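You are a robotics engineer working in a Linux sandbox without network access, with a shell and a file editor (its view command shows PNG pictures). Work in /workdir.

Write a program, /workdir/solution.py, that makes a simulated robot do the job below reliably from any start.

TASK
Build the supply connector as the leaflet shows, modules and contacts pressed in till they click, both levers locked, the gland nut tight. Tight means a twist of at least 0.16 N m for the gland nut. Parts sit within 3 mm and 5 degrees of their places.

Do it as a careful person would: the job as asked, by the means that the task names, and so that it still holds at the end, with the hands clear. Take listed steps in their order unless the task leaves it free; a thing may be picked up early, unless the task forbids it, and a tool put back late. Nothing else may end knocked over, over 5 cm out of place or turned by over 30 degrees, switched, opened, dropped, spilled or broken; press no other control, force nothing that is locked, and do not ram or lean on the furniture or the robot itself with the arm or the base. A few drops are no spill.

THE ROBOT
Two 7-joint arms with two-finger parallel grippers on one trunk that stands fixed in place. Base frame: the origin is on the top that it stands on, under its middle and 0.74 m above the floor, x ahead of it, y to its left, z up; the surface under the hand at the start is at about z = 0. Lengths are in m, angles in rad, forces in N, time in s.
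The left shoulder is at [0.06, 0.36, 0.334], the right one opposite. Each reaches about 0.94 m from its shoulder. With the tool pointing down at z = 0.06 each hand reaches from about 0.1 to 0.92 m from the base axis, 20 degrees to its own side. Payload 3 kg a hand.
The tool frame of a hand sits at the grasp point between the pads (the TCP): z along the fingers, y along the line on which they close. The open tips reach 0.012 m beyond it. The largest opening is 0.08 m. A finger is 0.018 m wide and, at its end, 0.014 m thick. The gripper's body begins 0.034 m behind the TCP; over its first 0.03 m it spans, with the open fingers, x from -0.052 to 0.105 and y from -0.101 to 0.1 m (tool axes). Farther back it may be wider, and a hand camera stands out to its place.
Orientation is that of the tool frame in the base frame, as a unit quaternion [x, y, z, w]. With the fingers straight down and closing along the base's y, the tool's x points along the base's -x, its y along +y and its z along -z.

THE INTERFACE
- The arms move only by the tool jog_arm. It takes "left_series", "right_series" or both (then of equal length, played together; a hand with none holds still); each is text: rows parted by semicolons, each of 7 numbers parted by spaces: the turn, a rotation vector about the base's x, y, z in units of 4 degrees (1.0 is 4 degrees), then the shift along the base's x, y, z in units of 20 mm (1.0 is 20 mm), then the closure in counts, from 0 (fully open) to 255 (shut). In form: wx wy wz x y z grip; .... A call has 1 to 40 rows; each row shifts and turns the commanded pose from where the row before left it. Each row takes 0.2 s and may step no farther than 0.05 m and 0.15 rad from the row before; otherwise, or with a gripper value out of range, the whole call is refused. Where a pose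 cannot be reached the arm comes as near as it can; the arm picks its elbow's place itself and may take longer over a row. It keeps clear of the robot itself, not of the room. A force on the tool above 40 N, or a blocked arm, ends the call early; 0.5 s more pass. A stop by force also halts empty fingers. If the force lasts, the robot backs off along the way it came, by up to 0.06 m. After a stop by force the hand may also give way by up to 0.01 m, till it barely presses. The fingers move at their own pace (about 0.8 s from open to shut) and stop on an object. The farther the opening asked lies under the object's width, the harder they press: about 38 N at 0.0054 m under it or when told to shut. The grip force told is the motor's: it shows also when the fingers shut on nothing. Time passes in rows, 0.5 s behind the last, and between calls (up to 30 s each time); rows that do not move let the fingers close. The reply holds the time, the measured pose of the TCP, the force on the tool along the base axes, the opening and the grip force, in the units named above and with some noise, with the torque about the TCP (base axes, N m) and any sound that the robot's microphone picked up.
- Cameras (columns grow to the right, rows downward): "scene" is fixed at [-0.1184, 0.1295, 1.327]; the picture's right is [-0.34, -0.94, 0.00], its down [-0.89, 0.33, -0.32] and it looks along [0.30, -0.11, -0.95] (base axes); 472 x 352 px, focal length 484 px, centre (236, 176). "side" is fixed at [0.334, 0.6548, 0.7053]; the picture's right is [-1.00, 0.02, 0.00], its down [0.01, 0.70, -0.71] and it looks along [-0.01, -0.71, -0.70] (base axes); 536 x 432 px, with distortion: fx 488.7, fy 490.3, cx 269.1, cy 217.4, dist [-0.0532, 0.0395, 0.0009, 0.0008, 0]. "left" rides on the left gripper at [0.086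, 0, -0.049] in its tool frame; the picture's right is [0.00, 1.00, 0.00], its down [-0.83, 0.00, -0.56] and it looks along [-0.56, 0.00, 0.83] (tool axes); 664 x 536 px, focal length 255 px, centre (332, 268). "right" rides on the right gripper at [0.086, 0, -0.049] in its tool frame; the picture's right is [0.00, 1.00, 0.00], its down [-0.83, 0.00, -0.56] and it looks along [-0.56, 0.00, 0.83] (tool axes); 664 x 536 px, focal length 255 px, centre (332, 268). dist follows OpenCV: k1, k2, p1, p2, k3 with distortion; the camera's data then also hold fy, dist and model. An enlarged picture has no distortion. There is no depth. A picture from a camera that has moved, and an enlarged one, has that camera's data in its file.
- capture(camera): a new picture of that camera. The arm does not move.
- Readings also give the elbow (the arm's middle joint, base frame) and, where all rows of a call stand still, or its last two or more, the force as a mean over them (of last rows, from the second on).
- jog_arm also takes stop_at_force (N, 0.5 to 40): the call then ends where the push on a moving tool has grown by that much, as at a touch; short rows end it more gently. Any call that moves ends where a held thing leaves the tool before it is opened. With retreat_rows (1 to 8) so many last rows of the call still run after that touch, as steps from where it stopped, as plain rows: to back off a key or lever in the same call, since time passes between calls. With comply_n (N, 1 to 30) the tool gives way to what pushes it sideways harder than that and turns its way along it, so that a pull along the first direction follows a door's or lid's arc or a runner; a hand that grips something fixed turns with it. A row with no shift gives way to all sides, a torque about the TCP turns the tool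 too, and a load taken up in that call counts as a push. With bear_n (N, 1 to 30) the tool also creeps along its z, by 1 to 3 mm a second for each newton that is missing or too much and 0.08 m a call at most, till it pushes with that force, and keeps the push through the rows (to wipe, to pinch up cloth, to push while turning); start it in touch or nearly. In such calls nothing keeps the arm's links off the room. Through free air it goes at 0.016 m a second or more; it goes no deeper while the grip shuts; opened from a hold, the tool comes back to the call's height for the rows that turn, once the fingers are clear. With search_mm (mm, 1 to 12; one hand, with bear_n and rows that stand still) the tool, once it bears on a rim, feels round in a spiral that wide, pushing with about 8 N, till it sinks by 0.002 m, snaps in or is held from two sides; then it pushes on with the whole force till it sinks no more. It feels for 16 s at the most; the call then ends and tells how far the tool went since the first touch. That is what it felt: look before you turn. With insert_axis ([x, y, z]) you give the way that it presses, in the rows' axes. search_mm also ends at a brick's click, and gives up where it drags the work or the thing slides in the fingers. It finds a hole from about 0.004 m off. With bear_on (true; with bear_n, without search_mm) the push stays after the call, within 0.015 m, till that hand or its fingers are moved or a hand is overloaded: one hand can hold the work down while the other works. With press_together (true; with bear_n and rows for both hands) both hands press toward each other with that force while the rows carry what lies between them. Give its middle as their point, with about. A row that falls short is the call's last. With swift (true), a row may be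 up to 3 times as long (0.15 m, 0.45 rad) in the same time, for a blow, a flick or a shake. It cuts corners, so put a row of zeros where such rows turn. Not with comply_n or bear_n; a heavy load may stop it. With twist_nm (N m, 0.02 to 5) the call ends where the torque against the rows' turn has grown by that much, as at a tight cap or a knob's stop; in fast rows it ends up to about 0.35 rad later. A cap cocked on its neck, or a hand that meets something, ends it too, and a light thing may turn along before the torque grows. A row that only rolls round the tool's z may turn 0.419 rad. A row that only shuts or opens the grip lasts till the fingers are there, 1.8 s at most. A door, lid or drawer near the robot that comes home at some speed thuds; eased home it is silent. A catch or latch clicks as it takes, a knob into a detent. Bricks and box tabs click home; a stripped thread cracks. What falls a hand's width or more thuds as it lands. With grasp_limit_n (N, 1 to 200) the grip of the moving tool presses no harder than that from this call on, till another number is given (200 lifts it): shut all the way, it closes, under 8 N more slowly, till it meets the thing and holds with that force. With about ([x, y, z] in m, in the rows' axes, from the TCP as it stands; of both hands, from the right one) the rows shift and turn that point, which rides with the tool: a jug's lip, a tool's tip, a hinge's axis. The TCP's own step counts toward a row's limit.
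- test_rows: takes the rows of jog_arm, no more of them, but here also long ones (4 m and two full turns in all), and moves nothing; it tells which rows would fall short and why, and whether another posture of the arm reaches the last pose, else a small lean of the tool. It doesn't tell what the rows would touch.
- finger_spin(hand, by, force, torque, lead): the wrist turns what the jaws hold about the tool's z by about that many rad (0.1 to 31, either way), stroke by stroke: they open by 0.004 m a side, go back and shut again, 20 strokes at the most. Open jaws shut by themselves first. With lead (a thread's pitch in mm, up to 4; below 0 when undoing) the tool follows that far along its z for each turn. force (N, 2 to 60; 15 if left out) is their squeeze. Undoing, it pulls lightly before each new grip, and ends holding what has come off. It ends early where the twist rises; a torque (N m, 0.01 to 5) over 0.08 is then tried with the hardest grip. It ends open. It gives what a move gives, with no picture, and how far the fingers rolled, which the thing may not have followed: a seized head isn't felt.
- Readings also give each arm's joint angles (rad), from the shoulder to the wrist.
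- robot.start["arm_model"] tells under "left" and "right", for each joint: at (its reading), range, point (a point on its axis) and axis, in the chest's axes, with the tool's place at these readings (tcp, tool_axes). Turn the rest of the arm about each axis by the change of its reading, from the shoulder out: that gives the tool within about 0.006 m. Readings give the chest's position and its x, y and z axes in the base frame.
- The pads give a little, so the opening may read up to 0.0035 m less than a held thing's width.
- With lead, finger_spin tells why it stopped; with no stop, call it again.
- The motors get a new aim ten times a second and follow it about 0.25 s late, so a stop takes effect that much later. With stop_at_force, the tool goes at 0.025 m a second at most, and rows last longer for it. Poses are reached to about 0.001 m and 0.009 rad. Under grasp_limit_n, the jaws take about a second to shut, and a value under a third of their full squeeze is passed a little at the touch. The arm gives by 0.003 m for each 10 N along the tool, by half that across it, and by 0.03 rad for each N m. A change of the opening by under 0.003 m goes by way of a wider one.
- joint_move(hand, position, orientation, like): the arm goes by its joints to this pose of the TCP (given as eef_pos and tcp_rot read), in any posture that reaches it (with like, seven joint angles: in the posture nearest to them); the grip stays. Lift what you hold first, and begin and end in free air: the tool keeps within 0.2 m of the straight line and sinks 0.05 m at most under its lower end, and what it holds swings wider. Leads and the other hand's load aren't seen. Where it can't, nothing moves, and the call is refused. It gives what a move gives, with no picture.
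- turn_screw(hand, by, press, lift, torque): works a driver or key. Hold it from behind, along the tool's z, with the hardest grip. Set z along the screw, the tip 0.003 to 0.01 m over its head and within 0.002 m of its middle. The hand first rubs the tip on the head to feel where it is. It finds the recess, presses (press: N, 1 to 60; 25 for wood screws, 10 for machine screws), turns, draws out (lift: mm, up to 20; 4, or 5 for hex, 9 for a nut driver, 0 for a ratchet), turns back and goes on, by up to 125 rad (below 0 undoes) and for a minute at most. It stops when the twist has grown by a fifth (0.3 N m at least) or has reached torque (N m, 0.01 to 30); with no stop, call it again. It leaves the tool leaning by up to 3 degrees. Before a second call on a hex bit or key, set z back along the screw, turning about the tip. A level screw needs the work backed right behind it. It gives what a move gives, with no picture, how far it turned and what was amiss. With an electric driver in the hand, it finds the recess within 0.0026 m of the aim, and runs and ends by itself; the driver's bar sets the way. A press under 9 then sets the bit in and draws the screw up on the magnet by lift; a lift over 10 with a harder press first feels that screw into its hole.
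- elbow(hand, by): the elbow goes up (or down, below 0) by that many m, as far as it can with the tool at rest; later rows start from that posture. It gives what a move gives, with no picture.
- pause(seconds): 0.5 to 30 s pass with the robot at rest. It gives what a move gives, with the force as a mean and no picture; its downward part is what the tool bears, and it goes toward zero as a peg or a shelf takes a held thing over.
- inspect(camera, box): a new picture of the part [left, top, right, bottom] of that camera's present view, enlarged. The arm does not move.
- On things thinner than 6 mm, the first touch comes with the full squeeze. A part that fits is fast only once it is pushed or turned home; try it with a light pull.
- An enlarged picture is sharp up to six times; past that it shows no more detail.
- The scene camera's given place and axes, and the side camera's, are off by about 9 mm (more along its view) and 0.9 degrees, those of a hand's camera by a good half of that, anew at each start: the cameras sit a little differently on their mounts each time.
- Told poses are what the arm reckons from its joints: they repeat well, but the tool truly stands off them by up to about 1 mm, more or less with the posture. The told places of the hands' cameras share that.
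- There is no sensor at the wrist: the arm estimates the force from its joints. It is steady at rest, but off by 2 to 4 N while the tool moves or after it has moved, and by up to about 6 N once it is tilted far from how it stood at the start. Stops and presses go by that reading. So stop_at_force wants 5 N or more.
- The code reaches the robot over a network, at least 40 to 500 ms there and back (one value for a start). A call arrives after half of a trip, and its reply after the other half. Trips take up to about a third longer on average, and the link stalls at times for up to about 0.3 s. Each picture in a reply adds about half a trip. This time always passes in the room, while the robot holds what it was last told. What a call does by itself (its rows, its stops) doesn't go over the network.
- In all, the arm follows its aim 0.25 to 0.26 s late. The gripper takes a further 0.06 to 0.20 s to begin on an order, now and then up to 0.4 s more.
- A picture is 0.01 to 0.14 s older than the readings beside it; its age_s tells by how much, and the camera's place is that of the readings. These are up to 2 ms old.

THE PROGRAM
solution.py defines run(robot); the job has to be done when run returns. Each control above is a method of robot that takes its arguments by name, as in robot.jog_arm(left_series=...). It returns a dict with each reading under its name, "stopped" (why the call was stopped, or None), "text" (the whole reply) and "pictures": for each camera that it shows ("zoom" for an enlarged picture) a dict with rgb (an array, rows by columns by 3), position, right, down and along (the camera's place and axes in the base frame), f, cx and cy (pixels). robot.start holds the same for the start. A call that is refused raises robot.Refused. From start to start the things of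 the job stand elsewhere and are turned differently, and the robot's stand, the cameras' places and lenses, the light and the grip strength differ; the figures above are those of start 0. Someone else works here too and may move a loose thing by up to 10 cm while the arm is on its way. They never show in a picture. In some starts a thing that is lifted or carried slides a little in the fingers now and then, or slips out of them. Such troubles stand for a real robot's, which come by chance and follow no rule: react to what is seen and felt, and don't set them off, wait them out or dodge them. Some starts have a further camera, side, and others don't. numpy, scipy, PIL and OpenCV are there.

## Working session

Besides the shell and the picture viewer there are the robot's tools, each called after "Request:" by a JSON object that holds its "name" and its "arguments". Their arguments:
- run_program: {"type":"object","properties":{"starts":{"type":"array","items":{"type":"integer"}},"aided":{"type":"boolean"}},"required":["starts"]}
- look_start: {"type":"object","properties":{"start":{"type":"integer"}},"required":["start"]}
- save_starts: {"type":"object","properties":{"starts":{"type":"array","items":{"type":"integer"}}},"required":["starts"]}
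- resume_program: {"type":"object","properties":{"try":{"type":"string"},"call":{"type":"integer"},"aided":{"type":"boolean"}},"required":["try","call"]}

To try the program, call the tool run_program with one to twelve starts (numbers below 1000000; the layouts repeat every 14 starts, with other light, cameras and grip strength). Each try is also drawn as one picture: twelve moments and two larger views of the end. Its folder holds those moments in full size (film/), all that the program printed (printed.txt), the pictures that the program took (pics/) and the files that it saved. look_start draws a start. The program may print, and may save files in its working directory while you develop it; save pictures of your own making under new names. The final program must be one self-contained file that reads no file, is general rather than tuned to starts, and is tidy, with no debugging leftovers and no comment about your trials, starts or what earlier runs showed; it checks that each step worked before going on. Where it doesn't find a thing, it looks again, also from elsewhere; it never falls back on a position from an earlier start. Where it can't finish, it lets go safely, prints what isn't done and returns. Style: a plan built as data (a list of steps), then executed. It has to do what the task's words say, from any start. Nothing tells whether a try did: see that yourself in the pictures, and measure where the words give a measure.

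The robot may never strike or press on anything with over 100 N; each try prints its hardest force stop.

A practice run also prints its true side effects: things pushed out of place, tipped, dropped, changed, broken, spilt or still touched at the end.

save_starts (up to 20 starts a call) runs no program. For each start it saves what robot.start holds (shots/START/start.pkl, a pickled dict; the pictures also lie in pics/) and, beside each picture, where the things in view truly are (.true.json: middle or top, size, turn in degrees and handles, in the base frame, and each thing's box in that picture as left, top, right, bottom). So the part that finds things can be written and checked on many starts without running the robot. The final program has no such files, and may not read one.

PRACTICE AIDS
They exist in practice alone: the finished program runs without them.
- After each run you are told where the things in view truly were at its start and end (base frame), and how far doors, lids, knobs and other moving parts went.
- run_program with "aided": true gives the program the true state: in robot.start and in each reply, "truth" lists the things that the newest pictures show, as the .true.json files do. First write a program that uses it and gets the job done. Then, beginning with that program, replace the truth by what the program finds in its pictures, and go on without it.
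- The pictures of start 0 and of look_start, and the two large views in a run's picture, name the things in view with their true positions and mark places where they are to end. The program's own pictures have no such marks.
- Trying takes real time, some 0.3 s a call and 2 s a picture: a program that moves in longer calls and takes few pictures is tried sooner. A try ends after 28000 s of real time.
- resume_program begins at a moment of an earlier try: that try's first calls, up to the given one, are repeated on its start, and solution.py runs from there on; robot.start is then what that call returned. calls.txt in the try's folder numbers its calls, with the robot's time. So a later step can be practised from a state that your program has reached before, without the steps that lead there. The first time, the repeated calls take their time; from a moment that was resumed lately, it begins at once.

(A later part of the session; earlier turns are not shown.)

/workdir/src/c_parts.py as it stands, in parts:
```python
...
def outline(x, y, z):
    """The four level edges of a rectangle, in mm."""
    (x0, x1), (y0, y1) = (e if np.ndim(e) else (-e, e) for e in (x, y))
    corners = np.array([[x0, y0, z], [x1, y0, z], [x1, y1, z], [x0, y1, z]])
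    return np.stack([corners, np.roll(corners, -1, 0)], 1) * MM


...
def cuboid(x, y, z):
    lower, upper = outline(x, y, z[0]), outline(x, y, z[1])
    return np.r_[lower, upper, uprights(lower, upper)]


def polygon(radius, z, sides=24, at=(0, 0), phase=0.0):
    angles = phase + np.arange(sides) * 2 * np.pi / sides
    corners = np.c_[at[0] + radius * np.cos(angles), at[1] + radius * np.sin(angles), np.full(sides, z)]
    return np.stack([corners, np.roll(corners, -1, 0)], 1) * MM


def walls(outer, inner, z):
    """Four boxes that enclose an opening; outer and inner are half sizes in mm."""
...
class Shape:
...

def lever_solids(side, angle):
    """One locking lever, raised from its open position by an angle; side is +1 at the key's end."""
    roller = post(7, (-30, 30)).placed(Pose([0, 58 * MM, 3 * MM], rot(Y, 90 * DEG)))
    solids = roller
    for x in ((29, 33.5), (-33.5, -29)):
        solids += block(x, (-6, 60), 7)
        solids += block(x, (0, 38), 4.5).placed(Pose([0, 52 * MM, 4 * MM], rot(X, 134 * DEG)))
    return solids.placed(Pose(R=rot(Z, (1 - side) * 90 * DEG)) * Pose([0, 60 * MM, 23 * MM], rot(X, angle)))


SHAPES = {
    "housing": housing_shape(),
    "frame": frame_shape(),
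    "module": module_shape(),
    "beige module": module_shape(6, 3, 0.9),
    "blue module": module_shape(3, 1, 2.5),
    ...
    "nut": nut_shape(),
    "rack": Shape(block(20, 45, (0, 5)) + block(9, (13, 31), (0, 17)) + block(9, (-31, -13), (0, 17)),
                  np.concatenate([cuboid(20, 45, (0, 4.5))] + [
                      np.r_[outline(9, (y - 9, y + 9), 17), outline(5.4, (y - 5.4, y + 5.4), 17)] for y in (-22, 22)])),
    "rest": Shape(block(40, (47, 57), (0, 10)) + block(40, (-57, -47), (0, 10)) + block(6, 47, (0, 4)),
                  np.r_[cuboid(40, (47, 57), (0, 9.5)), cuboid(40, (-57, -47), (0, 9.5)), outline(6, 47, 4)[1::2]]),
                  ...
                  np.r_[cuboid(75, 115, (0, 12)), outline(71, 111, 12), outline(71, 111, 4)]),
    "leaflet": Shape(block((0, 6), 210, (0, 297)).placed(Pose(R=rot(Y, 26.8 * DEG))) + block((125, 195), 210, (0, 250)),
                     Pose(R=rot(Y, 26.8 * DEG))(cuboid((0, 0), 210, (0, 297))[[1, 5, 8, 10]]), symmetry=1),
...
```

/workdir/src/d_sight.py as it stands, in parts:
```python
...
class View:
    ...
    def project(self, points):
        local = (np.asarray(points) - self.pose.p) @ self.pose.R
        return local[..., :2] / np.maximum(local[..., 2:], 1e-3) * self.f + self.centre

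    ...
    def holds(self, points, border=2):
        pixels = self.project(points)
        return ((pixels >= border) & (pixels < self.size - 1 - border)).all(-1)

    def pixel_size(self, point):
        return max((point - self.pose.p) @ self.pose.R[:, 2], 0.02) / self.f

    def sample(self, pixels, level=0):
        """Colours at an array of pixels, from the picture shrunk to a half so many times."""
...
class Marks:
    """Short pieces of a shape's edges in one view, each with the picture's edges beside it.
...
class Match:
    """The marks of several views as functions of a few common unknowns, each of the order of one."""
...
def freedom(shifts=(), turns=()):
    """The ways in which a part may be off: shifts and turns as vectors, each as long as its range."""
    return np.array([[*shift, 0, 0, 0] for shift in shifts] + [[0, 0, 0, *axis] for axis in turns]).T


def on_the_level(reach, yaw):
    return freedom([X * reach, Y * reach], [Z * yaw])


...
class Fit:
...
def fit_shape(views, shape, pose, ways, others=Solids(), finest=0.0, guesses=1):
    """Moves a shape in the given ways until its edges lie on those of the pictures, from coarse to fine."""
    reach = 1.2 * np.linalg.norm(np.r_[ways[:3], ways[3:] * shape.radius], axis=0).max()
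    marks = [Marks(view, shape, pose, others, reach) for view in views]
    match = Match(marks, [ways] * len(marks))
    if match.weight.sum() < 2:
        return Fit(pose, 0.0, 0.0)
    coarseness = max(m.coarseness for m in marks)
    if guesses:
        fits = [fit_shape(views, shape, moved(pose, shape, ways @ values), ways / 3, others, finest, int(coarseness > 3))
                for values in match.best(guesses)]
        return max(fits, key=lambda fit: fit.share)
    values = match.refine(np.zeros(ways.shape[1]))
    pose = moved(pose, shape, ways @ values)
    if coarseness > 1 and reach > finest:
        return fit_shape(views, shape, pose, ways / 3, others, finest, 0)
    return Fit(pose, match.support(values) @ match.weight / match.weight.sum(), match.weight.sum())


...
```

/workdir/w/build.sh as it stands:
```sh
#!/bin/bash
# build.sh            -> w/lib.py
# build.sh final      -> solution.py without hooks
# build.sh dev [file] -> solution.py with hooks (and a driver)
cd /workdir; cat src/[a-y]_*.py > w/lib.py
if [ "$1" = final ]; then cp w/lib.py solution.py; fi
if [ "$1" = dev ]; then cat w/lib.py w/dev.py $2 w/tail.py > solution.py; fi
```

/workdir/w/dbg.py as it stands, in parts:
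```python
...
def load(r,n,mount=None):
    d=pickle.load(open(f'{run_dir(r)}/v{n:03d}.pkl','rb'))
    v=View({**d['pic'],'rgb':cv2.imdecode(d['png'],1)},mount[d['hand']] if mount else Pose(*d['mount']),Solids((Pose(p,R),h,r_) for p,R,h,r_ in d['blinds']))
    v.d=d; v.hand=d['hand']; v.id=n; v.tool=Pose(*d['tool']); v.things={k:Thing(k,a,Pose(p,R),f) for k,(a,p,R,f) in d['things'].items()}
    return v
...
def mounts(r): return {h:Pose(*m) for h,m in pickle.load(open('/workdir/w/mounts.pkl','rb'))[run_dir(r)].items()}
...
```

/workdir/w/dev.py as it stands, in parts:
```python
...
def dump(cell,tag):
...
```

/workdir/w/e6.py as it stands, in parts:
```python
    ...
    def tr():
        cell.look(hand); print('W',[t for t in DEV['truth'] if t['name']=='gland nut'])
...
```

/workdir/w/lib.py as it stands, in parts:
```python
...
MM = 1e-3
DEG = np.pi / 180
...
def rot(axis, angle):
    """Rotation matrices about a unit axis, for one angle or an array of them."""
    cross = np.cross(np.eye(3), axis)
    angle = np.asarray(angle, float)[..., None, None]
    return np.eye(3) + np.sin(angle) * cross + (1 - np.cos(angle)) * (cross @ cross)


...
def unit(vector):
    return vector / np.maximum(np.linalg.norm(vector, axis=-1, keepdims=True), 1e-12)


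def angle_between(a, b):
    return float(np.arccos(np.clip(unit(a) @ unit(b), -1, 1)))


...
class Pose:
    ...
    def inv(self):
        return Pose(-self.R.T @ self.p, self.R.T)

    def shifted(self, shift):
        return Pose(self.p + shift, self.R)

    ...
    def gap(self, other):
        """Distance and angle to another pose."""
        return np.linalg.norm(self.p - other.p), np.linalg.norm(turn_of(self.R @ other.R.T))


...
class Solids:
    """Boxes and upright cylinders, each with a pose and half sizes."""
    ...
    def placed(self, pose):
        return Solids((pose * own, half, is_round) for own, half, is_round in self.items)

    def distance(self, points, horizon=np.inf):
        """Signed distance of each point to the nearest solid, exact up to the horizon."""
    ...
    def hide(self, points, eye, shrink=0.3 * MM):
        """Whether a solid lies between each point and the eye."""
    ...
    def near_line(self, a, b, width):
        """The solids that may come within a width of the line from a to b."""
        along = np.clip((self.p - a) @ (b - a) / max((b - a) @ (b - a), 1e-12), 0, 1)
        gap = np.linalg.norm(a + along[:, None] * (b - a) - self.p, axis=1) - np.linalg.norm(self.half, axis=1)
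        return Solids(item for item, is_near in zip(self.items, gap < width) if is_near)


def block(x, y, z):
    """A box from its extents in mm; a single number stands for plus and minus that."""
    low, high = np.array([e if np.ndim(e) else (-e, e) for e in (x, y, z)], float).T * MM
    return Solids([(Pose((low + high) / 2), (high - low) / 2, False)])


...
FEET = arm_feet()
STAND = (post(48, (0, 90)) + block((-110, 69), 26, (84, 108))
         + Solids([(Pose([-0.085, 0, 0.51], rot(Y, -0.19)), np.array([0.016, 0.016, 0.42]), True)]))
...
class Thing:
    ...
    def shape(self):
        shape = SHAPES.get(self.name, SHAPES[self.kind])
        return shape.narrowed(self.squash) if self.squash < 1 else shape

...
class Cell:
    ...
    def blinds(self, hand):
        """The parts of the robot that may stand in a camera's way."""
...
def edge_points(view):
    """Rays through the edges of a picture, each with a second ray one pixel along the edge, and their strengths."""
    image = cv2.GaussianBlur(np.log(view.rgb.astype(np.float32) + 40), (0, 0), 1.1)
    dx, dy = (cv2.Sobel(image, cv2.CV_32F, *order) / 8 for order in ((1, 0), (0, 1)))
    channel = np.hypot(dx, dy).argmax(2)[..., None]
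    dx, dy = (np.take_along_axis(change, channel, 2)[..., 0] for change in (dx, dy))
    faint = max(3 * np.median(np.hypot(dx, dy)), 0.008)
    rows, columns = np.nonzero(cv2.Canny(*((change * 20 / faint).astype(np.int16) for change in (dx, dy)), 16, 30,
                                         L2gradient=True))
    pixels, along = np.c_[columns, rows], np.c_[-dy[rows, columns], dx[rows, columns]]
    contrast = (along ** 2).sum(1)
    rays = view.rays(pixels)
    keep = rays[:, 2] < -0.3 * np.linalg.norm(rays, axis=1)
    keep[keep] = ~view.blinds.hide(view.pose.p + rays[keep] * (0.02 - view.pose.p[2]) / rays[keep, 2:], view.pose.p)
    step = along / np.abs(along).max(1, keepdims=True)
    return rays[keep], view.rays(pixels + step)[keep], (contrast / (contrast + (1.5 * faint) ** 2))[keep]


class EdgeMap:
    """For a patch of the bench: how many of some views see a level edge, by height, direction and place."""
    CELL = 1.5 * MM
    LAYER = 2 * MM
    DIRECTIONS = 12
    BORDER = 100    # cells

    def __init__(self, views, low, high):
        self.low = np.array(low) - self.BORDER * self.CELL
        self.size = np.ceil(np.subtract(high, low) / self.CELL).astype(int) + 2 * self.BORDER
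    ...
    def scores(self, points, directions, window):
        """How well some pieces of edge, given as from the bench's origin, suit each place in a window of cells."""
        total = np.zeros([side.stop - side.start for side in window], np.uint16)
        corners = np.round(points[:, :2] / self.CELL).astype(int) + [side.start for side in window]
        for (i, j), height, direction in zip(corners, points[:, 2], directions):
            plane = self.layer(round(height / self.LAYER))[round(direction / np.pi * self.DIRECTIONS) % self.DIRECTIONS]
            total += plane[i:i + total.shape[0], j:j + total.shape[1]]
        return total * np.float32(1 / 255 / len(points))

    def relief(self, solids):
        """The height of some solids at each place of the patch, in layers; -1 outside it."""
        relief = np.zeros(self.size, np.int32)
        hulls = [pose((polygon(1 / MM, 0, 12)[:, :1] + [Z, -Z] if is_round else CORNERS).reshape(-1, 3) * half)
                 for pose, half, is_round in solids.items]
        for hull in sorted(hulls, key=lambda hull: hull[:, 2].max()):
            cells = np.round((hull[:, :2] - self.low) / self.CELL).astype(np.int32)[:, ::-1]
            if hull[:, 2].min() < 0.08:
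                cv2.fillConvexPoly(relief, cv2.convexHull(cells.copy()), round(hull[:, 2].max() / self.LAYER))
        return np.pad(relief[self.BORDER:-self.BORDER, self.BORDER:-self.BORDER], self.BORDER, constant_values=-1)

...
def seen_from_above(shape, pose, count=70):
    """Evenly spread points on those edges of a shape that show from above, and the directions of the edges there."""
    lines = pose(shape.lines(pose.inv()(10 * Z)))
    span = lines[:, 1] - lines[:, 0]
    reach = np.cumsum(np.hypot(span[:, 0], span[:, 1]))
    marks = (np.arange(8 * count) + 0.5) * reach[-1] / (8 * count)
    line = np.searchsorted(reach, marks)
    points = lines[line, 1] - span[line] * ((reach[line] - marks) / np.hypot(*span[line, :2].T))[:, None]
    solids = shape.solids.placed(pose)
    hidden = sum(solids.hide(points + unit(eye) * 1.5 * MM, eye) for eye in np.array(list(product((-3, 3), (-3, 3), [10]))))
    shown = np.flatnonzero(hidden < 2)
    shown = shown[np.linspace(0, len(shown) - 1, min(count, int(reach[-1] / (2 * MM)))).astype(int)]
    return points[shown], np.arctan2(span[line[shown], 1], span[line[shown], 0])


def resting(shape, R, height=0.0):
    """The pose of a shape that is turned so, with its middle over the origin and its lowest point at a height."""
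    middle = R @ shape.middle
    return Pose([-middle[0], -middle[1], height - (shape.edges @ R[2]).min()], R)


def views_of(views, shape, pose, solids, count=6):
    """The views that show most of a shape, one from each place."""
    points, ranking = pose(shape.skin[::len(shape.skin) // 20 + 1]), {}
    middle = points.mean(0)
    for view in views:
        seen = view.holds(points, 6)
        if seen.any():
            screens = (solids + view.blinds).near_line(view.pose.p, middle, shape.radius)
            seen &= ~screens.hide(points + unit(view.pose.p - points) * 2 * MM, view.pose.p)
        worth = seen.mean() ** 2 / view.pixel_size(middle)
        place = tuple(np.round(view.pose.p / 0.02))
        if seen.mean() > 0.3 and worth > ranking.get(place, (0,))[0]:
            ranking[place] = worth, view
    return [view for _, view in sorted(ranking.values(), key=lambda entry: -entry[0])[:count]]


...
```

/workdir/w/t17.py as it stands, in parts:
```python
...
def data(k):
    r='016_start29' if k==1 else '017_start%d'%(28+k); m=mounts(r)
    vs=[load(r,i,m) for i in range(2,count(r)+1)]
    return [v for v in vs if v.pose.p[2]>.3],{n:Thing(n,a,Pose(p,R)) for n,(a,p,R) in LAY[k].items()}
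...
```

View /workdir/w/v.png

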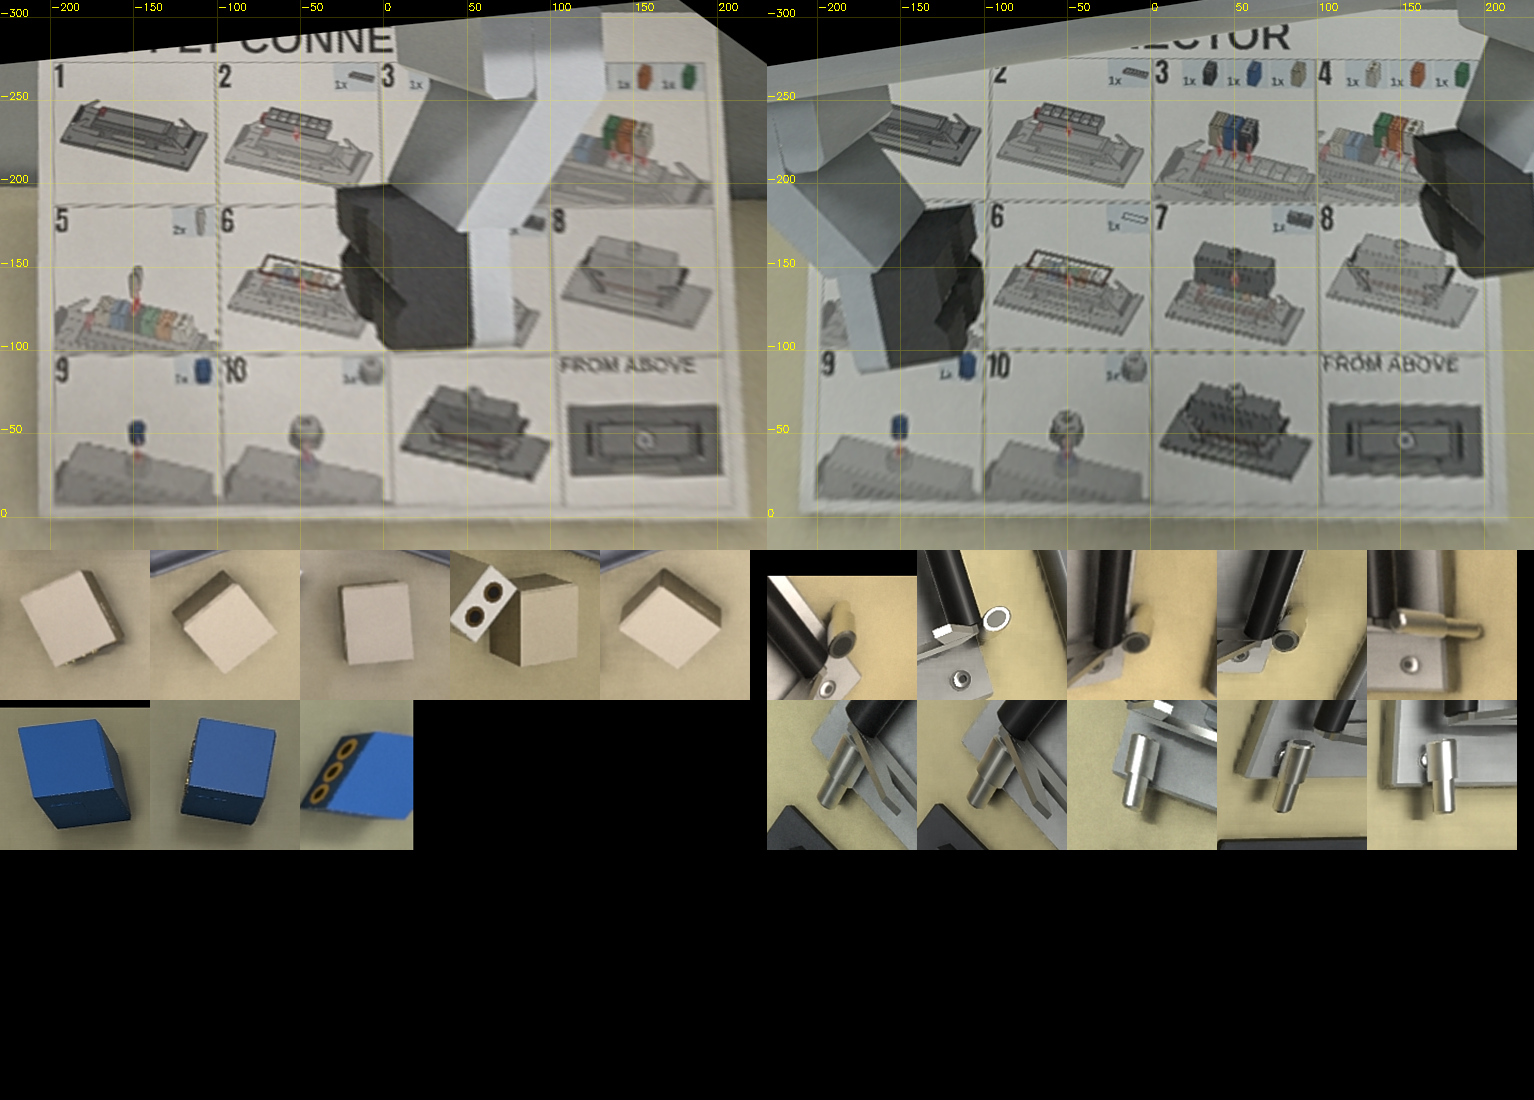

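```bash
cd /workdir && python - <<'E'
import re
s=open('src/c_parts.py').read()
s=s.replace('''def lever_solids(side, angle):''','''def rack_shape():
    solids, edges = block(20, 45, (0, 5)), [cuboid(20, 45, (0, 4.5))]
    for y in (-22, 22):
        solids += (walls((9, 9), (5.4, 5.4), (0, 17)) + block(9, 9, (0, 6))).placed(Pose(Y * y * MM))
        edges += [outline(9, (y - 9, y + 9), 17), outline(5.4, (y - 5.4, y + 5.4), 17)]
    return Shape(solids, np.concatenate(edges))


def leaflet_shape():
    sheet = Pose(R=rot(Y, 26.8 * DEG))
    lines = [[[0, -210, z], [0, 210, z]] for z in (0, 99, 188, 297)]
    lines += [[[0, y, 0], [0, y, 275]] for y in (-210, -100, 0, 100, 210)]
    solids = block((0, 6), 210, (0, 297)).placed(sheet) + block((125, 195), 210, (0, 250))
    return Shape(solids, sheet(np.array(lines) * MM), symmetry=1)


def lever_solids(side, angle):''')
a=s.index('    "rack": Shape('); b=s.index('    "rest": Shape(')
s=s[:a]+'    "rack": rack_shape(),\n'+s[b:]
a=s.index('    "leaflet": Shape(')
s=s[:a]+'    "leaflet": leaflet_shape(),\n}\n'
open('src/c_parts.py','w').write(s)
s=open('src/d_sight.py').read()
s=s.replace('''    marks = [Marks(view, shape, pose, others, reach) for view in views]
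    match = Match(marks, [ways] * len(marks))
    if match.weight.sum() < 2:
        return Fit(pose, 0.0, 0.0)
''','''    marks = [Marks(view, shape, pose, others, reach) for view in views]
    if sum(m.weight.sum() for m in marks) < 2:
        return Fit(pose, 0.0, 0.0)
    match = Match(marks, [ways] * len(marks))
''')
open('src/d_sight.py','w').write(s)
E
cat > src/g_find.py <<'E'


# ---------------------------------------------------------- finding things

CORNERS = np.array(list(product((-1, 1), repeat=3)))


def edge_points(view):
    """Rays through the edges of a picture, each with a second ray one pixel along the edge, and their strengths."""
    image = cv2.GaussianBlur(np.log(view.rgb.astype(np.float32) + 40), (0, 0), 1.1)
    dx, dy = (cv2.Sobel(image, cv2.CV_32F, *order) / 8 for order in ((1, 0), (0, 1)))
    channel = np.hypot(dx, dy).argmax(2)[..., None]
    dx, dy = (np.take_along_axis(change, channel, 2)[..., 0] for change in (dx, dy))
    faint = max(3 * np.median(np.hypot(dx, dy)), 0.008)
    rows, columns = np.nonzero(cv2.Canny(*((change * 20 / faint).astype(np.int16) for change in (dx, dy)), 16, 30,
                                         L2gradient=True))
    pixels, along = np.c_[columns, rows], np.c_[-dy[rows, columns], dx[rows, columns]]
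    contrast = (along ** 2).sum(1)
    rays = view.rays(pixels)
    keep = rays[:, 2] < -0.3 * np.linalg.norm(rays, axis=1)
    tiles, tile_of = np.unique(pixels[keep] // 6, axis=0, return_inverse=True)
    through = view.rays(tiles * 6 + 2.5)
    ends = view.pose.p + through * (0.02 - view.pose.p[2]) / through[:, 2:]
    keep[keep] = ~view.blinds.hide(ends, view.pose.p)[tile_of.ravel()]
    step = along / np.abs(along).max(1, keepdims=True)
    return rays[keep], view.rays(pixels + step)[keep], (contrast / (contrast + (1.5 * faint) ** 2))[keep]


class EdgeMap:
    """For a patch of the bench: how many of some views see a level edge, by height, direction and place."""
    DIRECTIONS = 12
    BORDER = 100    # cells round the patch

    def __init__(self, views, low, high, grain=1.5 * MM):
        self.grain, self.rise = grain, grain * 4 / 3
        self.low = np.array(low) - self.BORDER * grain
        self.size = np.ceil(np.subtract(high, low) / grain).astype(int) + 2 * self.BORDER
        coarse = np.mgrid[:self.size[0]:6, :self.size[1]:6].transpose(1, 2, 0) + 2.5
        places = np.dstack([self.low + coarse * grain, np.full(coarse.shape[:2], 0.02)]).reshape(-1, 3)
        cover, edges = np.zeros(len(places)), []
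        for view in views:
            seen = view.holds(places) & (unit(view.pose.p - places)[:, 2] > 0.3)
            seen[seen] = ~view.blinds.hide(places[seen], view.pose.p)
            cover += seen
            rays, next_rays, strength = edge_points(view)
            slope = rays[:, :2] / rays[:, 2:]
            step = next_rays[:, :2] / next_rays[:, 2:] - slope
            edges.append(np.c_[np.tile(view.pose.p, (len(rays), 1)), slope, step, strength])
        self.edges = np.concatenate(edges)
        cover = cv2.resize(cover.reshape(coarse.shape[:2]), None, fx=6, fy=6)[:self.size[0], :self.size[1]]
        self.cover = cover.astype(np.float32) + 0.1 * min(len(views), 5)
        self.layers = {}

    def layer(self, number):
        if number not in self.layers:
            eye, slope, step, strength = np.split(self.edges, (3, 5, 7), axis=1)
            drop = number * self.rise - eye[:, 2:]
            cells = np.round((eye[:, :2] + slope * drop - self.low) / self.grain).astype(int)
            inside = ((cells >= 0) & (cells < self.size)).all(1)
            weight = (strength[:, 0] * np.linalg.norm(step * drop, axis=1) / self.grain)[inside]
            direction = np.arctan2(step[inside, 1], step[inside, 0]) / np.pi * self.DIRECTIONS
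            votes = np.zeros((self.DIRECTIONS, *self.size), np.float32)
            for offset in (-1, 0, 1):
                nearest = np.round(direction).astype(int) + offset
                share = np.minimum(weight, 1) * np.clip(1.5 - np.abs(direction - nearest), 0, 1)
                places = np.ravel_multi_index((nearest % self.DIRECTIONS, *cells[inside].T), votes.shape)
                np.add.at(votes.ravel(), places, share.astype(np.float32))
            blurred = np.array([cv2.GaussianBlur(plane, (0, 0), 0.7) for plane in votes]) / self.cover
            self.layers[number] = (np.sqrt(np.minimum(1.75 * blurred, 1)) * 255).astype(np.uint8)
        return self.layers[number]

    def scores(self, points, directions, window):
        """How well some pieces of edge, given as from the bench's origin, suit each place in a window of cells."""
        total = np.zeros([side.stop - side.start for side in window], np.uint16)
        corners = np.round(points[:, :2] / self.grain).astype(int) + [side.start for side in window]
        planes = np.round(directions / np.pi * self.DIRECTIONS).astype(int) % self.DIRECTIONS
        for (i, j), layer, plane in zip(corners.tolist(), np.round(points[:, 2] / self.rise).tolist(), planes):
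            total += self.layer(layer)[plane, i:i + total.shape[0], j:j + total.shape[1]]
        return total * np.float32(1 / 255 / len(points))

    def relief(self, solids):
        """The height of some solids at each place of the patch, in layers; -1 outside it."""
        relief = np.zeros(self.size, np.int32)
        hulls = [pose((polygon(1 / MM, 0, 12)[:, :1] + [Z, -Z] if is_round else CORNERS).reshape(-1, 3) * half)
                 for pose, half, is_round in solids.items]
        for hull in sorted(hulls, key=lambda hull: hull[:, 2].max()):
            cells = np.round((hull[:, :2] - self.low) / self.grain).astype(np.int32)[:, ::-1]
            if hull[:, 2].min() < 0.08:
                cv2.fillConvexPoly(relief, cv2.convexHull(cells.copy()), round(hull[:, 2].max() / self.rise))
        return np.pad(relief[self.BORDER:-self.BORDER, self.BORDER:-self.BORDER], self.BORDER, constant_values=-1)

    def floors(self, supports, others, reach, highest):
        """For each height that a thing may rest at, the cells where its middle is within reach of that floor."""
        relief, floors = self.relief(supports), {}
        free = self.relief(others) == 0
        for level in np.unique(relief[(relief >= 0) & (relief * self.rise <= highest)]):
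            allowed = free & (ndimage.maximum_filter(relief == level, 2 * round(reach / self.grain) + 1))
            if allowed.sum() > 30:
                floors[level * self.rise] = allowed
        return floors

    def candidates(self, shape, attitude, floors, count, sweep=np.pi):
        """The best places for a shape in an attitude, turned about the vertical by up to a sweep, with their scores."""
        best, which, poses = np.zeros(self.size, np.float32), np.zeros(self.size, int), []
        points, directions = seen_from_above(shape, resting(shape, attitude))
        if abs(attitude[2, 2]) > 0.99:
            sweep = min(sweep, np.pi / (shape.symmetry or 1000))
        yaws = np.linspace(-sweep, sweep, int(np.ceil(sweep * shape.radius / (1.2 * self.grain))), endpoint=False)
        for height, allowed in floors.items():
            window = ndimage.find_objects(allowed.astype(np.uint8))[0]
            for yaw in yaws:
                scores = self.scores(points @ rot(Z, yaw).T + height * Z, directions + yaw, window) * allowed[window]
                np.copyto(which[window], len(poses), where=scores > best[window])
                np.maximum(best[window], scores, out=best[window])
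                poses.append(resting(shape, rot(Z, yaw) @ attitude, height))
        peaks = np.argwhere((best == ndimage.maximum_filter(best, 9)) & (best > 0))
        peaks = peaks[np.argsort(-best[tuple(peaks.T)])[:count]]
        return [(best[i, j], poses[which[i, j]].shifted([*self.low + np.array([i, j]) * self.grain, 0]))
                for i, j in peaks]


def seen_from_above(shape, pose, count=70):
    """Evenly spread points on those edges of a shape that show from above, and the directions of the edges there."""
    lines = pose(shape.lines(pose.inv()(10 * Z)))
    span = lines[:, 1] - lines[:, 0]
    reach = np.cumsum(np.hypot(span[:, 0], span[:, 1]))
    marks = (np.arange(8 * count) + 0.5) * reach[-1] / (8 * count)
    line = np.searchsorted(reach, marks)
    points = lines[line, 1] - span[line] * ((reach[line] - marks) / np.hypot(*span[line, :2].T))[:, None]
    solids = shape.solids.placed(pose)
    hidden = sum(solids.hide(points + unit(eye) * 1.5 * MM, eye) for eye in CORNERS[1::2] * [3, 3, 10])
    shown = np.flatnonzero(hidden < 3)
    shown = shown[np.linspace(0, len(shown) - 1, min(count, int(reach[-1] / (2 * MM)))).astype(int)]
    return points[shown], np.arctan2(span[line[shown], 1], span[line[shown], 0])


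def resting(shape, R, height=0.0):
    """The pose of a shape that is turned so, with its middle over the origin and its lowest point at a height."""
    middle = R @ shape.middle
    return Pose([-middle[0], -middle[1], height - (shape.edges @ R[2]).min()], R)


def in_sight(view, points, solids):
    """Which of some points, close together, a view shows."""
    seen, middle = view.holds(points, 6), points.mean(0)
    if seen.any():
        screens = (solids + view.blinds).near_line(view.pose.p, middle, np.linalg.norm(points - middle, axis=1).max())
        seen &= ~screens.hide(points + unit(view.pose.p - points) * 2 * MM, view.pose.p)
    return seen


def views_of(views, shape, pose, solids, count=6):
    """The views that show most of a shape, one from each place."""
    points, ranking = pose(shape.skin[::len(shape.skin) // 20 + 1]), {}
    for view in views:
        share = in_sight(view, points, solids).mean()
        worth, place = share ** 2 / view.pixel_size(points.mean(0)), tuple(np.round(view.pose.p / 0.02))
        if share > 0.3 and worth > ranking.get(place, (0,))[0]:
            ranking[place] = worth, view
    return [view for _, view in sorted(ranking.values(), key=lambda entry: -entry[0])[:count]]


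def colour_at(views, points, solids):
    """The middling colour of some points, as logarithms of red, green and blue."""
    colours = [view.sample(view.project(points[in_sight(view, points, solids)])) for view in views]
    return np.log(np.median(np.concatenate(colours + [np.full((1, 3), 128)]), axis=0) + 5)
E
./w/build.sh && cd w && cat > t21.py <<'E'
from t17 import *
for k in (0,1,2,3,4,5,6,7,8,9,10,11,13):
    vs,T=data(k); r='016_start29' if k==1 else '017_start%d'%(28+k)
    v=load(r,1); t=time.time()
    E=EdgeMap([v],(.1,-.45),(.45,.45),3*MM); S=SHAPES['housing']
    c=E.candidates(S,np.eye(3),E.floors(Solids(),Solids(),0,0),3,30*DEG); o=''
    for s,P in c:
        f=fit_shape([v],S,P,freedom(np.eye(3)*8*MM,[Z*3*DEG]),guesses=2)
        o+=' | %.2f %.2f %s %.1f'%(s,f.share,np.round((f.pose.p-T['housing'].pose.p)*1e3),np.arctan2(f.pose.R[1,0],f.pose.R[0,0])/DEG)
    print(k,'%.1fs'%(time.time()-t),o); t=time.time()
    vs=vs+[load(r,1,mounts(r))]; hy=T['housing'].pose.p[1]
    E=EdgeMap(vs,(.5,hy-.4),(.75,hy+.4),4*MM); S=SHAPES['leaflet']
    c=E.candidates(S,np.eye(3),E.floors(Solids(),Solids(),0,0),4,35*DEG); o=''
    for s,P in c:
        vv=views_of(vs,S,P,Solids())
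        f=fit_shape(vv,S,P,on_the_level(15*MM,4*DEG),guesses=2,finest=3*MM)
        o+=' | %.2f %.2f %d %s %.1f'%(s,f.share,len(vv),np.round((f.pose.p-T['leaflet'].pose.p)[:2]*1e3),f.pose.gap(T['leaflet'].pose)[1]/DEG)
    print('    %.1fs'%(time.time()-t),o)
E
python t21.py
```

```text
0 0.3s  | 0.59 0.56 [ 11.   2. -14.] -0.3 | 0.56 0.45 [13. 19. -8.] 0.7 | 0.51 0.39 [ 12.  49. -10.] 0.4
    4.3s  | 0.38 0.47 5 [4. 2.] 0.9 | 0.31 0.45 4 [-20. 101.] 0.6 | 0.30 0.27 2 [ 20. -56.] 0.0 | 0.28 0.38 2 [  30. -102.] 0.9
1 0.3s  | 0.69 0.58 [-3.  6. -1.] -0.5 | 0.55 0.48 [-3. 52.  1.] -0.4 | 0.49 0.37 [ -4. -53.   1.] -0.4
    4.2s  | 0.37 0.58 3 [-1. -3.] 0.0 | 0.29 0.46 2 [-2. 98.] 0.1 | 0.28 0.36 2 [  0. -58.] 0.1 | 0.26 0.36 1 [   1. -109.] 0.7
2 0.3s  | 0.69 0.63 [-6.  6. -1.] 0.4 | 0.60 0.49 [-7. 47. -2.] 0.4 | 0.36 0.30 [27. 59.  6.] -0.7
    4.3s  | 0.40 0.64 2 [3. 1.] 0.5 | 0.33 0.55 3 [ 16. 102.] 0.6 | 0.31 0.30 1 [ -4. -55.] 0.4 | 0.30 0.40 2 [10. 56.] 0.6
3 0.3s  | 0.62 0.61 [  7.  -1. -11.] 0.2 | 0.52 0.49 [  7. -20. -11.] 0.2 | 0.50 0.46 [  7.  43. -11.] 0.1
    4.2s  | 0.35 0.55 1 [3. 1.] 0.4 | 0.28 0.44 2 [ 13. 101.] 0.3 | 0.27 0.43 1 [ -6. -95.] 0.3 | 0.22 0.19 2 [ 105. -194.] 33.6
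4 0.3s  | 0.66 0.59 [  5.  -7. -13.] 0.3 | 0.57 0.46 [ 5. 41. -9.] 0.4 | 0.39 0.29 [ -51. -263.    2.] 22.9
    4.2s  | 0.39 0.56 2 [5. 1.] 0.9 | 0.32 0.53 1 [ 15. 102.] 0.3 | 0.30 0.34 3 [ -4. -57.] 0.2 | 0.30 0.43 3 [14. 99.] 0.3
5 0.2s  | 0.67 0.59 [-13.   2.  -0.] -0.4 | 0.49 0.45 [-13.  45.  -1.] -0.5 | 0.46 0.37 [-13. -57.   1.] -0.4
    4.2s  | 0.40 0.57 2 [-0. -1.] 0.5 | 0.32 0.49 1 [ 11. 101.] 0.6 | 0.30 0.32 3 [ -3. -52.] 0.4 | 0.29 0.36 3 [ 9. 85.] 0.5
6 0.2s  | 0.58 0.49 [  7.  17. -11.] -0.3 | 0.58 0.59 [  7.   2. -11.] -0.3 | 0.50 0.42 [  7.  45. -11.] -0.1
    4.0s  | 0.37 0.60 2 [-0. -1.] 0.9 | 0.31 0.47 1 [ 7. 99.] 0.6 | 0.29 0.37 2 [ -4. -58.] 0.9 | 0.27 0.43 2 [  -6. -103.] 0.8
7 0.2s  | 0.72 0.61 [-5. -0.  5.] 0.0 | 0.56 0.45 [-5. 52.  5.] -0.3 | 0.56 0.48 [-5. 40.  4.] -0.2
    4.3s  | 0.40 0.56 2 [3. 0.] 0.2 | 0.33 0.39 3 [ -8. -62.] 0.3 | 0.33 0.50 1 [ 20. 100.] 0.3 | 0.31 0.47 4 [-13. -98.] 0.2
8 0.2s  | 0.70 0.59 [-13.  -1.   1.] 0.3 | 0.56 0.44 [-13.  39.  -1.] 0.1 | 0.53 0.47 [-12. -20.   1.] 0.4
    4.1s  | 0.40 0.47 2 [4. 1.] 0.0 | 0.30 0.50 1 [31. 96.] 0.3 | 0.30 0.36 2 [-28. -96.] 0.3 | 0.29 0.50 1 [31. 96.] 0.3
9 0.3s  | 0.75 0.65 [-4. -2. -1.] -0.4 | 0.58 0.49 [-4. 37. -4.] -0.3 | 0.44 0.33 [-2. 87.  4.] -0.5
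    5.0s  | 0.43 0.48 6 [ 1. -1.] 0.6 | 0.34 0.40 6 [  -9. -102.] 0.7 | 0.34 0.32 6 [ -5. -63.] 0.6 | 0.33 0.40 6 [11. 99.] 0.4
10 0.3s  | 0.68 0.60 [ 2. -4. -6.] 0.0 | 0.44 0.32 [ 3. 61. -3.] -0.1 | 0.43 0.28 [66.  3.  7.] -2.3
    4.5s  | 0.41 0.47 5 [2. 2.] 0.4 | 0.32 0.44 3 [  7. 104.] 0.3 | 0.32 0.42 2 [ -2. -97.] 0.4 | 0.24 0.38 2 [ 11. 214.] 0.3
11 0.3s  | 0.70 0.63 [ 1. -2.  3.] -0.1 | 0.57 0.49 [ 1. 38.  2.] -0.1 | 0.47 0.40 [  1. -62.   3.] -0.1
    4.5s  | 0.40 0.56 4 [2. 1.] 0.5 | 0.33 0.46 3 [  4. 101.] 0.4 | 0.31 0.41 3 [ -0. -99.] 0.6 | 0.31 0.43 3 [  -1. -110.] 0.4
13 0.3s  | 0.64 0.61 [ 5. -1. -5.] -0.6 | 0.56 0.46 [ 6. 42. -2.] -0.4 | 0.41 0.33 [ 6. 90. -4.] -0.4
    4.3s  | 0.36 0.51 2 [ 5. -2.] 0.5 | 0.30 0.44 2 [  5. 101.] 0.1 | 0.28 0.40 2 [  -0. -103.] 0.0 | 0.23 0.31 4 [  9. 209.] 0.0
```

```bash
cd /workdir/w && cat > t22.py <<'E'
from t17 import *
UP,FACE,SIDE,DOWN=np.eye(3),rot(X,90*DEG),rot(Y,90*DEG),rot(Y,180*DEG)
K=[('tray',[UP],0,0),('hood',[UP,SIDE],.03,.012),('frame',[UP,SIDE,DOWN],.03,.012),('gasket',[UP],.02,.012),('rest',[UP],0,0),('rack',[UP],0,0),('nut',[UP,FACE@rot(Z,90*DEG),DOWN],.005,.012),('module',[UP,FACE,SIDE],.005,.012),('plug',[UP,FACE],.003,.012),('contact',[UP,FACE,DOWN,rot(X,30*DEG),rot(X,60*DEG)],.004,.012)]
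out=[]
for k in map(int,sys.argv[2:]):
    vs,T=data(k); H=T['housing'].pose; hy=H.p[1]; t0=time.time()
    E=EdgeMap(vs,(-.03,hy-.585),(.55,hy+.585))
    sup=T['housing'].solids(); oth=FEET+STAND+T['leaflet'].solids(); lev=lever_solids(1,0).placed(H)+lever_solids(-1,0).placed(H)
    done=Solids()
    for kind,Rs,reach,top in K:
        S=SHAPES[kind]; tr=[x for x in T.values() if x.kind==kind]; known=sup+oth+lev; t=time.time()
        F=E.floors(sup,oth,reach,top)
        if kind=='gasket': F[.01]=F[0]
        for ai,R in enumerate(Rs):
            for s,P in E.candidates(S,R,F,len(tr)+2 if ai==0 else 3):
                vv=views_of(vs,S,P,known)
                f=fit_shape(vv,S,P,on_the_level(3*MM,min(10*DEG,4*MM/S.radius)),known)
                g=[fit_shape([v],S,f.pose,freedom([X*MM,Y*MM]),known) for v in vv]
                m=f.pose(S.middle); d=[np.linalg.norm(x.middle-m) for x in tr]; x=tr[np.argmin(d)]
                ot=min(T.values(),key=lambda x:x.solids().distance(m[None])[0])
                out.append(dict(k=k,kind=kind,att=ai,s=s,joint=f.share,each=[a.share for a in g],am=[a.amount for a in g],d=min(d),name=x.name,axis=angle_between(x.pose.R[:,2],f.pose.R[:,2])/DEG,
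                  near=ot.name if ot.solids().distance(m[None])[0]<.02 else '',inside=known.distance(f.pose(S.skin)).min(),p=f.pose.p,R=f.pose.R))
        for x in tr:
            if kind in('tray','rack','rest'): sup+=x.solids()
            else: oth+=x.solids()
        print(kind,'%.1f'%(time.time()-t),end=' ')
    print(k,time.time()-t0,flush=True)
pickle.dump(out,open(sys.argv[1],'wb'))
E
export OMP_NUM_THREADS=1 OPENBLAS_NUM_THREADS=1; (python t22.py /tmp/c1.pkl 0 1 2 3 4 5 6 > /tmp/o1 2>&1 &  python t22.py /tmp/c2.pkl 7 8 9 10 11 13 > /tmp/o2 2>&1; wait); cat /tmp/o1 /tmp/o2
```

```text
tray 1.3 hood 7.4 frame 3.0 gasket 0.9 rest 0.5 rack 0.5 nut 1.5 module 1.7 plug 0.6 contact 1.7 0 22.699486255645752
tray 1.2 hood 5.9 frame 2.8 gasket 0.9 rest 0.4 rack 0.4 nut 1.3 module 1.6 plug 0.6 contact 1.4 1 19.502179384231567
tray 1.3 hood 6.8 frame 3.1 gasket 1.0 rest 0.4 rack 0.4 nut 1.3 module 1.5 plug 0.5 contact 1.6 2 21.344202518463135
tray 1.3 hood 6.4 frame 3.1 gasket 1.0 rest 0.5 rack 0.5 nut 1.6 module 1.8 plug 0.6 contact 1.7 3 21.75487995147705
tray 1.4 hood 6.5 frame 2.9 gasket 0.8 rest 0.4 rack 0.4 nut 1.4 module 1.7 plug 0.5 contact 1.5 4 20.81144690513611
tray 1.3 hood 6.8 frame 3.2 gasket 1.0 rest 0.5 rack 0.5 nut 1.3 module 1.8 plug 0.5 contact 1.5 5 21.605276823043823
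tray 1.2 hood 6.0 frame 2.9 gasket 1.0 rest 0.5 rack 0.4 nut 1.3 module 1.7 plug 0.6 contact 1.7 6 20.514463186264038
tray 1.3 hood 7.3 frame 3.1 gasket 0.9 rest 0.5 rack 0.5 nut 1.4 module 1.7 plug 0.6 contact 1.7 7 22.695919036865234
tray 1.1 hood 6.3 frame 3.1 gasket 1.0 rest 0.5 rack 0.5 nut 1.5 module 1.9 plug 0.7 contact 1.8 8 21.269892930984497
tray 1.3 hood 7.0 frame 3.0 gasket 0.8 rest 0.4 rack 0.4 nut 1.4 module 1.7 plug 0.6 contact 1.6 9 21.557493686676025
tray 1.2 hood 6.3 frame 2.9 gasket 1.0 rest 0.5 rack 0.5 nut 1.3 module 1.6 plug 0.6 contact 1.6 10 20.59035301208496
tray 1.4 hood 6.6 frame 3.0 gasket 1.0 rest 0.5 rack 0.5 nut 1.4 module 1.8 plug 0.6 contact 1.6 11 21.51747751235962
tray 1.3 hood 6.5 frame 3.1 gasket 1.0 rest 0.5 rack 0.5 nut 1.4 module 1.8 plug 0.7 contact 1.6 13 21.507304668426514
```

```bash
cd /workdir/w && cat > t23.py <<'E'
import pickle,numpy as np,collections
C=pickle.load(open('/tmp/c1.pkl','rb'))+pickle.load(open('/tmp/c2.pkl','rb'))
LAY=pickle.load(open('layouts.pkl','rb'))
for c in C: c['e']=np.average(c['each'],weights=np.array(c['am'])+1e-9) if c['each'] else 0; c['t']=c['s']+c['e']+c['joint']
f=lambda c:'%d:a%d %.2f/%.2f/%.2f n%d%s%s'%(c['k'],c['att'],c['s'],c['joint'],c['e'],len(c['each']),' in%d'%(c['inside']*1e3) if c['inside']<-.002 else '',' '+c['near'][:7])
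for kind in dict.fromkeys(c['kind'] for c in C):
    cs=[c for c in C if c['kind']==kind]; best={}
    for c in cs:
        if c['d']<.012 and c['t']>best.get((c['k'],c['name']),dict(t=0))['t']: best[c['k'],c['name']]=c
    miss=[(k,n) for k in LAY if k!=12 for n,(a,p,R) in LAY[k].items() if a==kind and (k,n) not in best]
    print(kind,'missed',miss,'wrong',[(f(c),int(c['d']*1e3),int(c['axis'])) for c in best.values() if c['d']>.003 or c['axis']>10])
    print('   true ',[f(c) for c in sorted(best.values(),key=lambda c:c['t'])[:4]])
    print('   false',[f(c) for c in sorted([c for c in cs if c['d']>.025 and c['inside']>-.004],key=lambda c:-c['t'])[:5]])
E
python t23.py
```

```text
tray missed [] wrong []
   true  ['3:a0 0.85/0.44/0.50 n6 tray', '9:a0 0.83/0.45/0.53 n6 tray', '13:a0 0.82/0.48/0.54 n6 tray', '8:a0 0.85/0.44/0.54 n6 tray']
   false ['4:a0 0.55/0.34/0.40 n6 tray', '7:a0 0.55/0.32/0.38 n6 tray', '13:a0 0.52/0.35/0.36 n6 tray', '5:a0 0.52/0.33/0.38 n6 tray', '9:a0 0.53/0.33/0.37 n6 tray']
hood missed [] wrong []
   true  ['9:a0 0.69/0.45/0.69 n6 hood', '5:a0 0.69/0.45/0.69 n6 hood', '0:a0 0.56/0.58/0.74 n5 hood', '4:a0 0.74/0.54/0.64 n6 hood']
   false ['13:a1 0.69/0.35/0.41 n5 in-2 housing', '9:a1 0.71/0.33/0.37 n5 in-3 housing', '10:a1 0.70/0.32/0.38 n5 in-2 housing', '5:a1 0.71/0.31/0.37 n6 in-2 housing', '3:a1 0.68/0.33/0.38 n6 in-2 housing']
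frame missed [] wrong [('2:a2 0.75/0.42/0.75 n6 frame', 0, 180), ('3:a2 0.73/0.49/0.73 n6 frame', 1, 180), ('6:a0 0.81/0.42/0.62 n6 frame', 3, 0), ('10:a2 0.73/0.50/0.70 n6 frame', 5, 180), ('13:a2 0.83/0.52/0.65 n4 frame', 1, 180)]
   true  ['1:a0 0.73/0.45/0.57 n6 frame', '0:a0 0.75/0.44/0.61 n6 frame', '4:a0 0.77/0.45/0.62 n6 frame', '8:a0 0.75/0.45/0.65 n6 frame']
   false ['13:a0 0.70/0.37/0.50 n4 frame', '10:a0 0.66/0.37/0.49 n6 frame', '6:a0 0.69/0.32/0.46 n6 frame', '10:a2 0.67/0.33/0.45 n6 rest', '7:a2 0.67/0.32/0.45 n6 rest']
gasket missed [] wrong []
   true  ['0:a0 0.81/0.45/0.57 n6 rest', '6:a0 0.86/0.45/0.59 n6 rest', '2:a0 0.88/0.40/0.64 n6 rest', '3:a0 0.82/0.46/0.67 n6 rest']
   false ['8:a0 0.65/0.34/0.52 n6 rest', '5:a0 0.56/0.31/0.34 n5 ', '7:a0 0.48/0.28/0.29 n5 tray', '13:a0 0.46/0.27/0.31 n5 tray', '2:a0 0.52/0.25/0.28 n6 housing']
rest missed [] wrong []
   true  ['0:a0 0.64/0.40/0.44 n6 rest', '10:a0 0.65/0.32/0.52 n6 rest', '3:a0 0.62/0.36/0.51 n6 rest', '1:a0 0.64/0.39/0.47 n6 rest']
   false []
rack missed [] wrong [('6:a0 0.71/0.43/0.59 n6 rack', 3, 0)]
   true  ['1:a0 0.66/0.39/0.48 n6 rack', '6:a0 0.71/0.43/0.59 n6 rack', '0:a0 0.67/0.50/0.58 n6 rack', '4:a0 0.72/0.41/0.62 n6 rack']
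   false ['7:a0 0.65/0.37/0.43 n6 rest', '13:a0 0.69/0.32/0.37 n6 rest', '4:a0 0.61/0.30/0.38 n5 gasket', '7:a0 0.54/0.33/0.37 n6 in-3 rest', '1:a0 0.59/0.28/0.36 n5 rest']
nut missed [] wrong []
   true  ['7:a0 0.57/0.53/0.56 n2 nut', '0:a0 0.65/0.47/0.56 n6 nut', '10:a0 0.64/0.44/0.62 n4 nut', '6:a0 0.64/0.51/0.58 n6 nut']
   false ['3:a1 0.62/0.33/0.36 n6 housing', '2:a1 0.66/0.30/0.35 n6 housing', '10:a1 0.66/0.30/0.34 n5 housing', '10:a1 0.65/0.31/0.33 n5 housing', '7:a1 0.64/0.29/0.35 n6 housing']
module missed [(1, 'orange module'), (6, 'black module')] wrong [('4:a0 0.68/0.37/0.60 n6 white m', 3, 0), ('4:a0 0.61/0.47/0.70 n6 beige m', 3, 0), ('6:a0 0.72/0.38/0.70 n4 orange ', 3, 0), ('6:a0 0.71/0.44/0.70 n6 blue mo', 3, 0), ('6:a1 0.74/0.39/0.67 n6 beige m', 3, 178), ('10:a1 0.69/0.53/0.72 n3 blue mo', 0, 96)]
   true  ['4:a0 0.64/0.31/0.56 n6 orange ', '1:a0 0.56/0.40/0.60 n6 white m', '9:a0 0.69/0.34/0.53 n6 blue mo', '9:a0 0.69/0.39/0.54 n6 beige m']
   false ['2:a1 0.62/0.54/0.54 n2 in-3 housing', '5:a1 0.67/0.35/0.49 n5 rest', '13:a1 0.68/0.33/0.45 n5 rest', '2:a1 0.62/0.34/0.47 n6 rest', '13:a1 0.67/0.29/0.47 n5 rest']
plug missed [] wrong []
   true  ['6:a0 0.57/0.41/0.54 n6 plug', '2:a0 0.63/0.37/0.53 n6 plug', '10:a0 0.60/0.41/0.58 n6 plug', '0:a0 0.61/0.43/0.59 n6 plug']
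   false ['6:a1 0.67/0.50/0.61 n3 gasket', '13:a1 0.72/0.46/0.58 n5 gasket', '13:a1 0.74/0.45/0.55 n5 gasket', '7:a1 0.68/0.43/0.56 n6 rest', '7:a1 0.71/0.41/0.51 n6 rest']
contact missed [(7, 'contact2')] wrong [('1:a0 0.44/0.33/0.52 n6 contact', 5, 0), ('3:a2 0.40/0.35/0.46 n6 contact', 1, 180), ('6:a0 0.53/0.47/0.64 n6 contact', 3, 0), ('6:a0 0.43/0.38/0.50 n6 contact', 3, 0), ('9:a1 0.65/0.41/0.55 n6 contact', 0, 89), ('13:a3 0.49/0.47/0.55 n6 contact', 1, 55)]
   true  ['3:a2 0.40/0.35/0.46 n6 contact', '1:a0 0.47/0.34/0.47 n6 contact', '1:a0 0.44/0.33/0.52 n6 contact', '6:a0 0.43/0.38/0.50 n6 contact']
   false ['1:a1 0.63/0.64/0.64 n1 rest', '3:a1 0.62/0.47/0.61 n3 in-2 rest', '13:a1 0.70/0.43/0.50 n2 in-2 rest', '13:a1 0.69/0.43/0.46 n6 rest', '5:a1 0.66/0.37/0.50 n6 in-2 rest']
```

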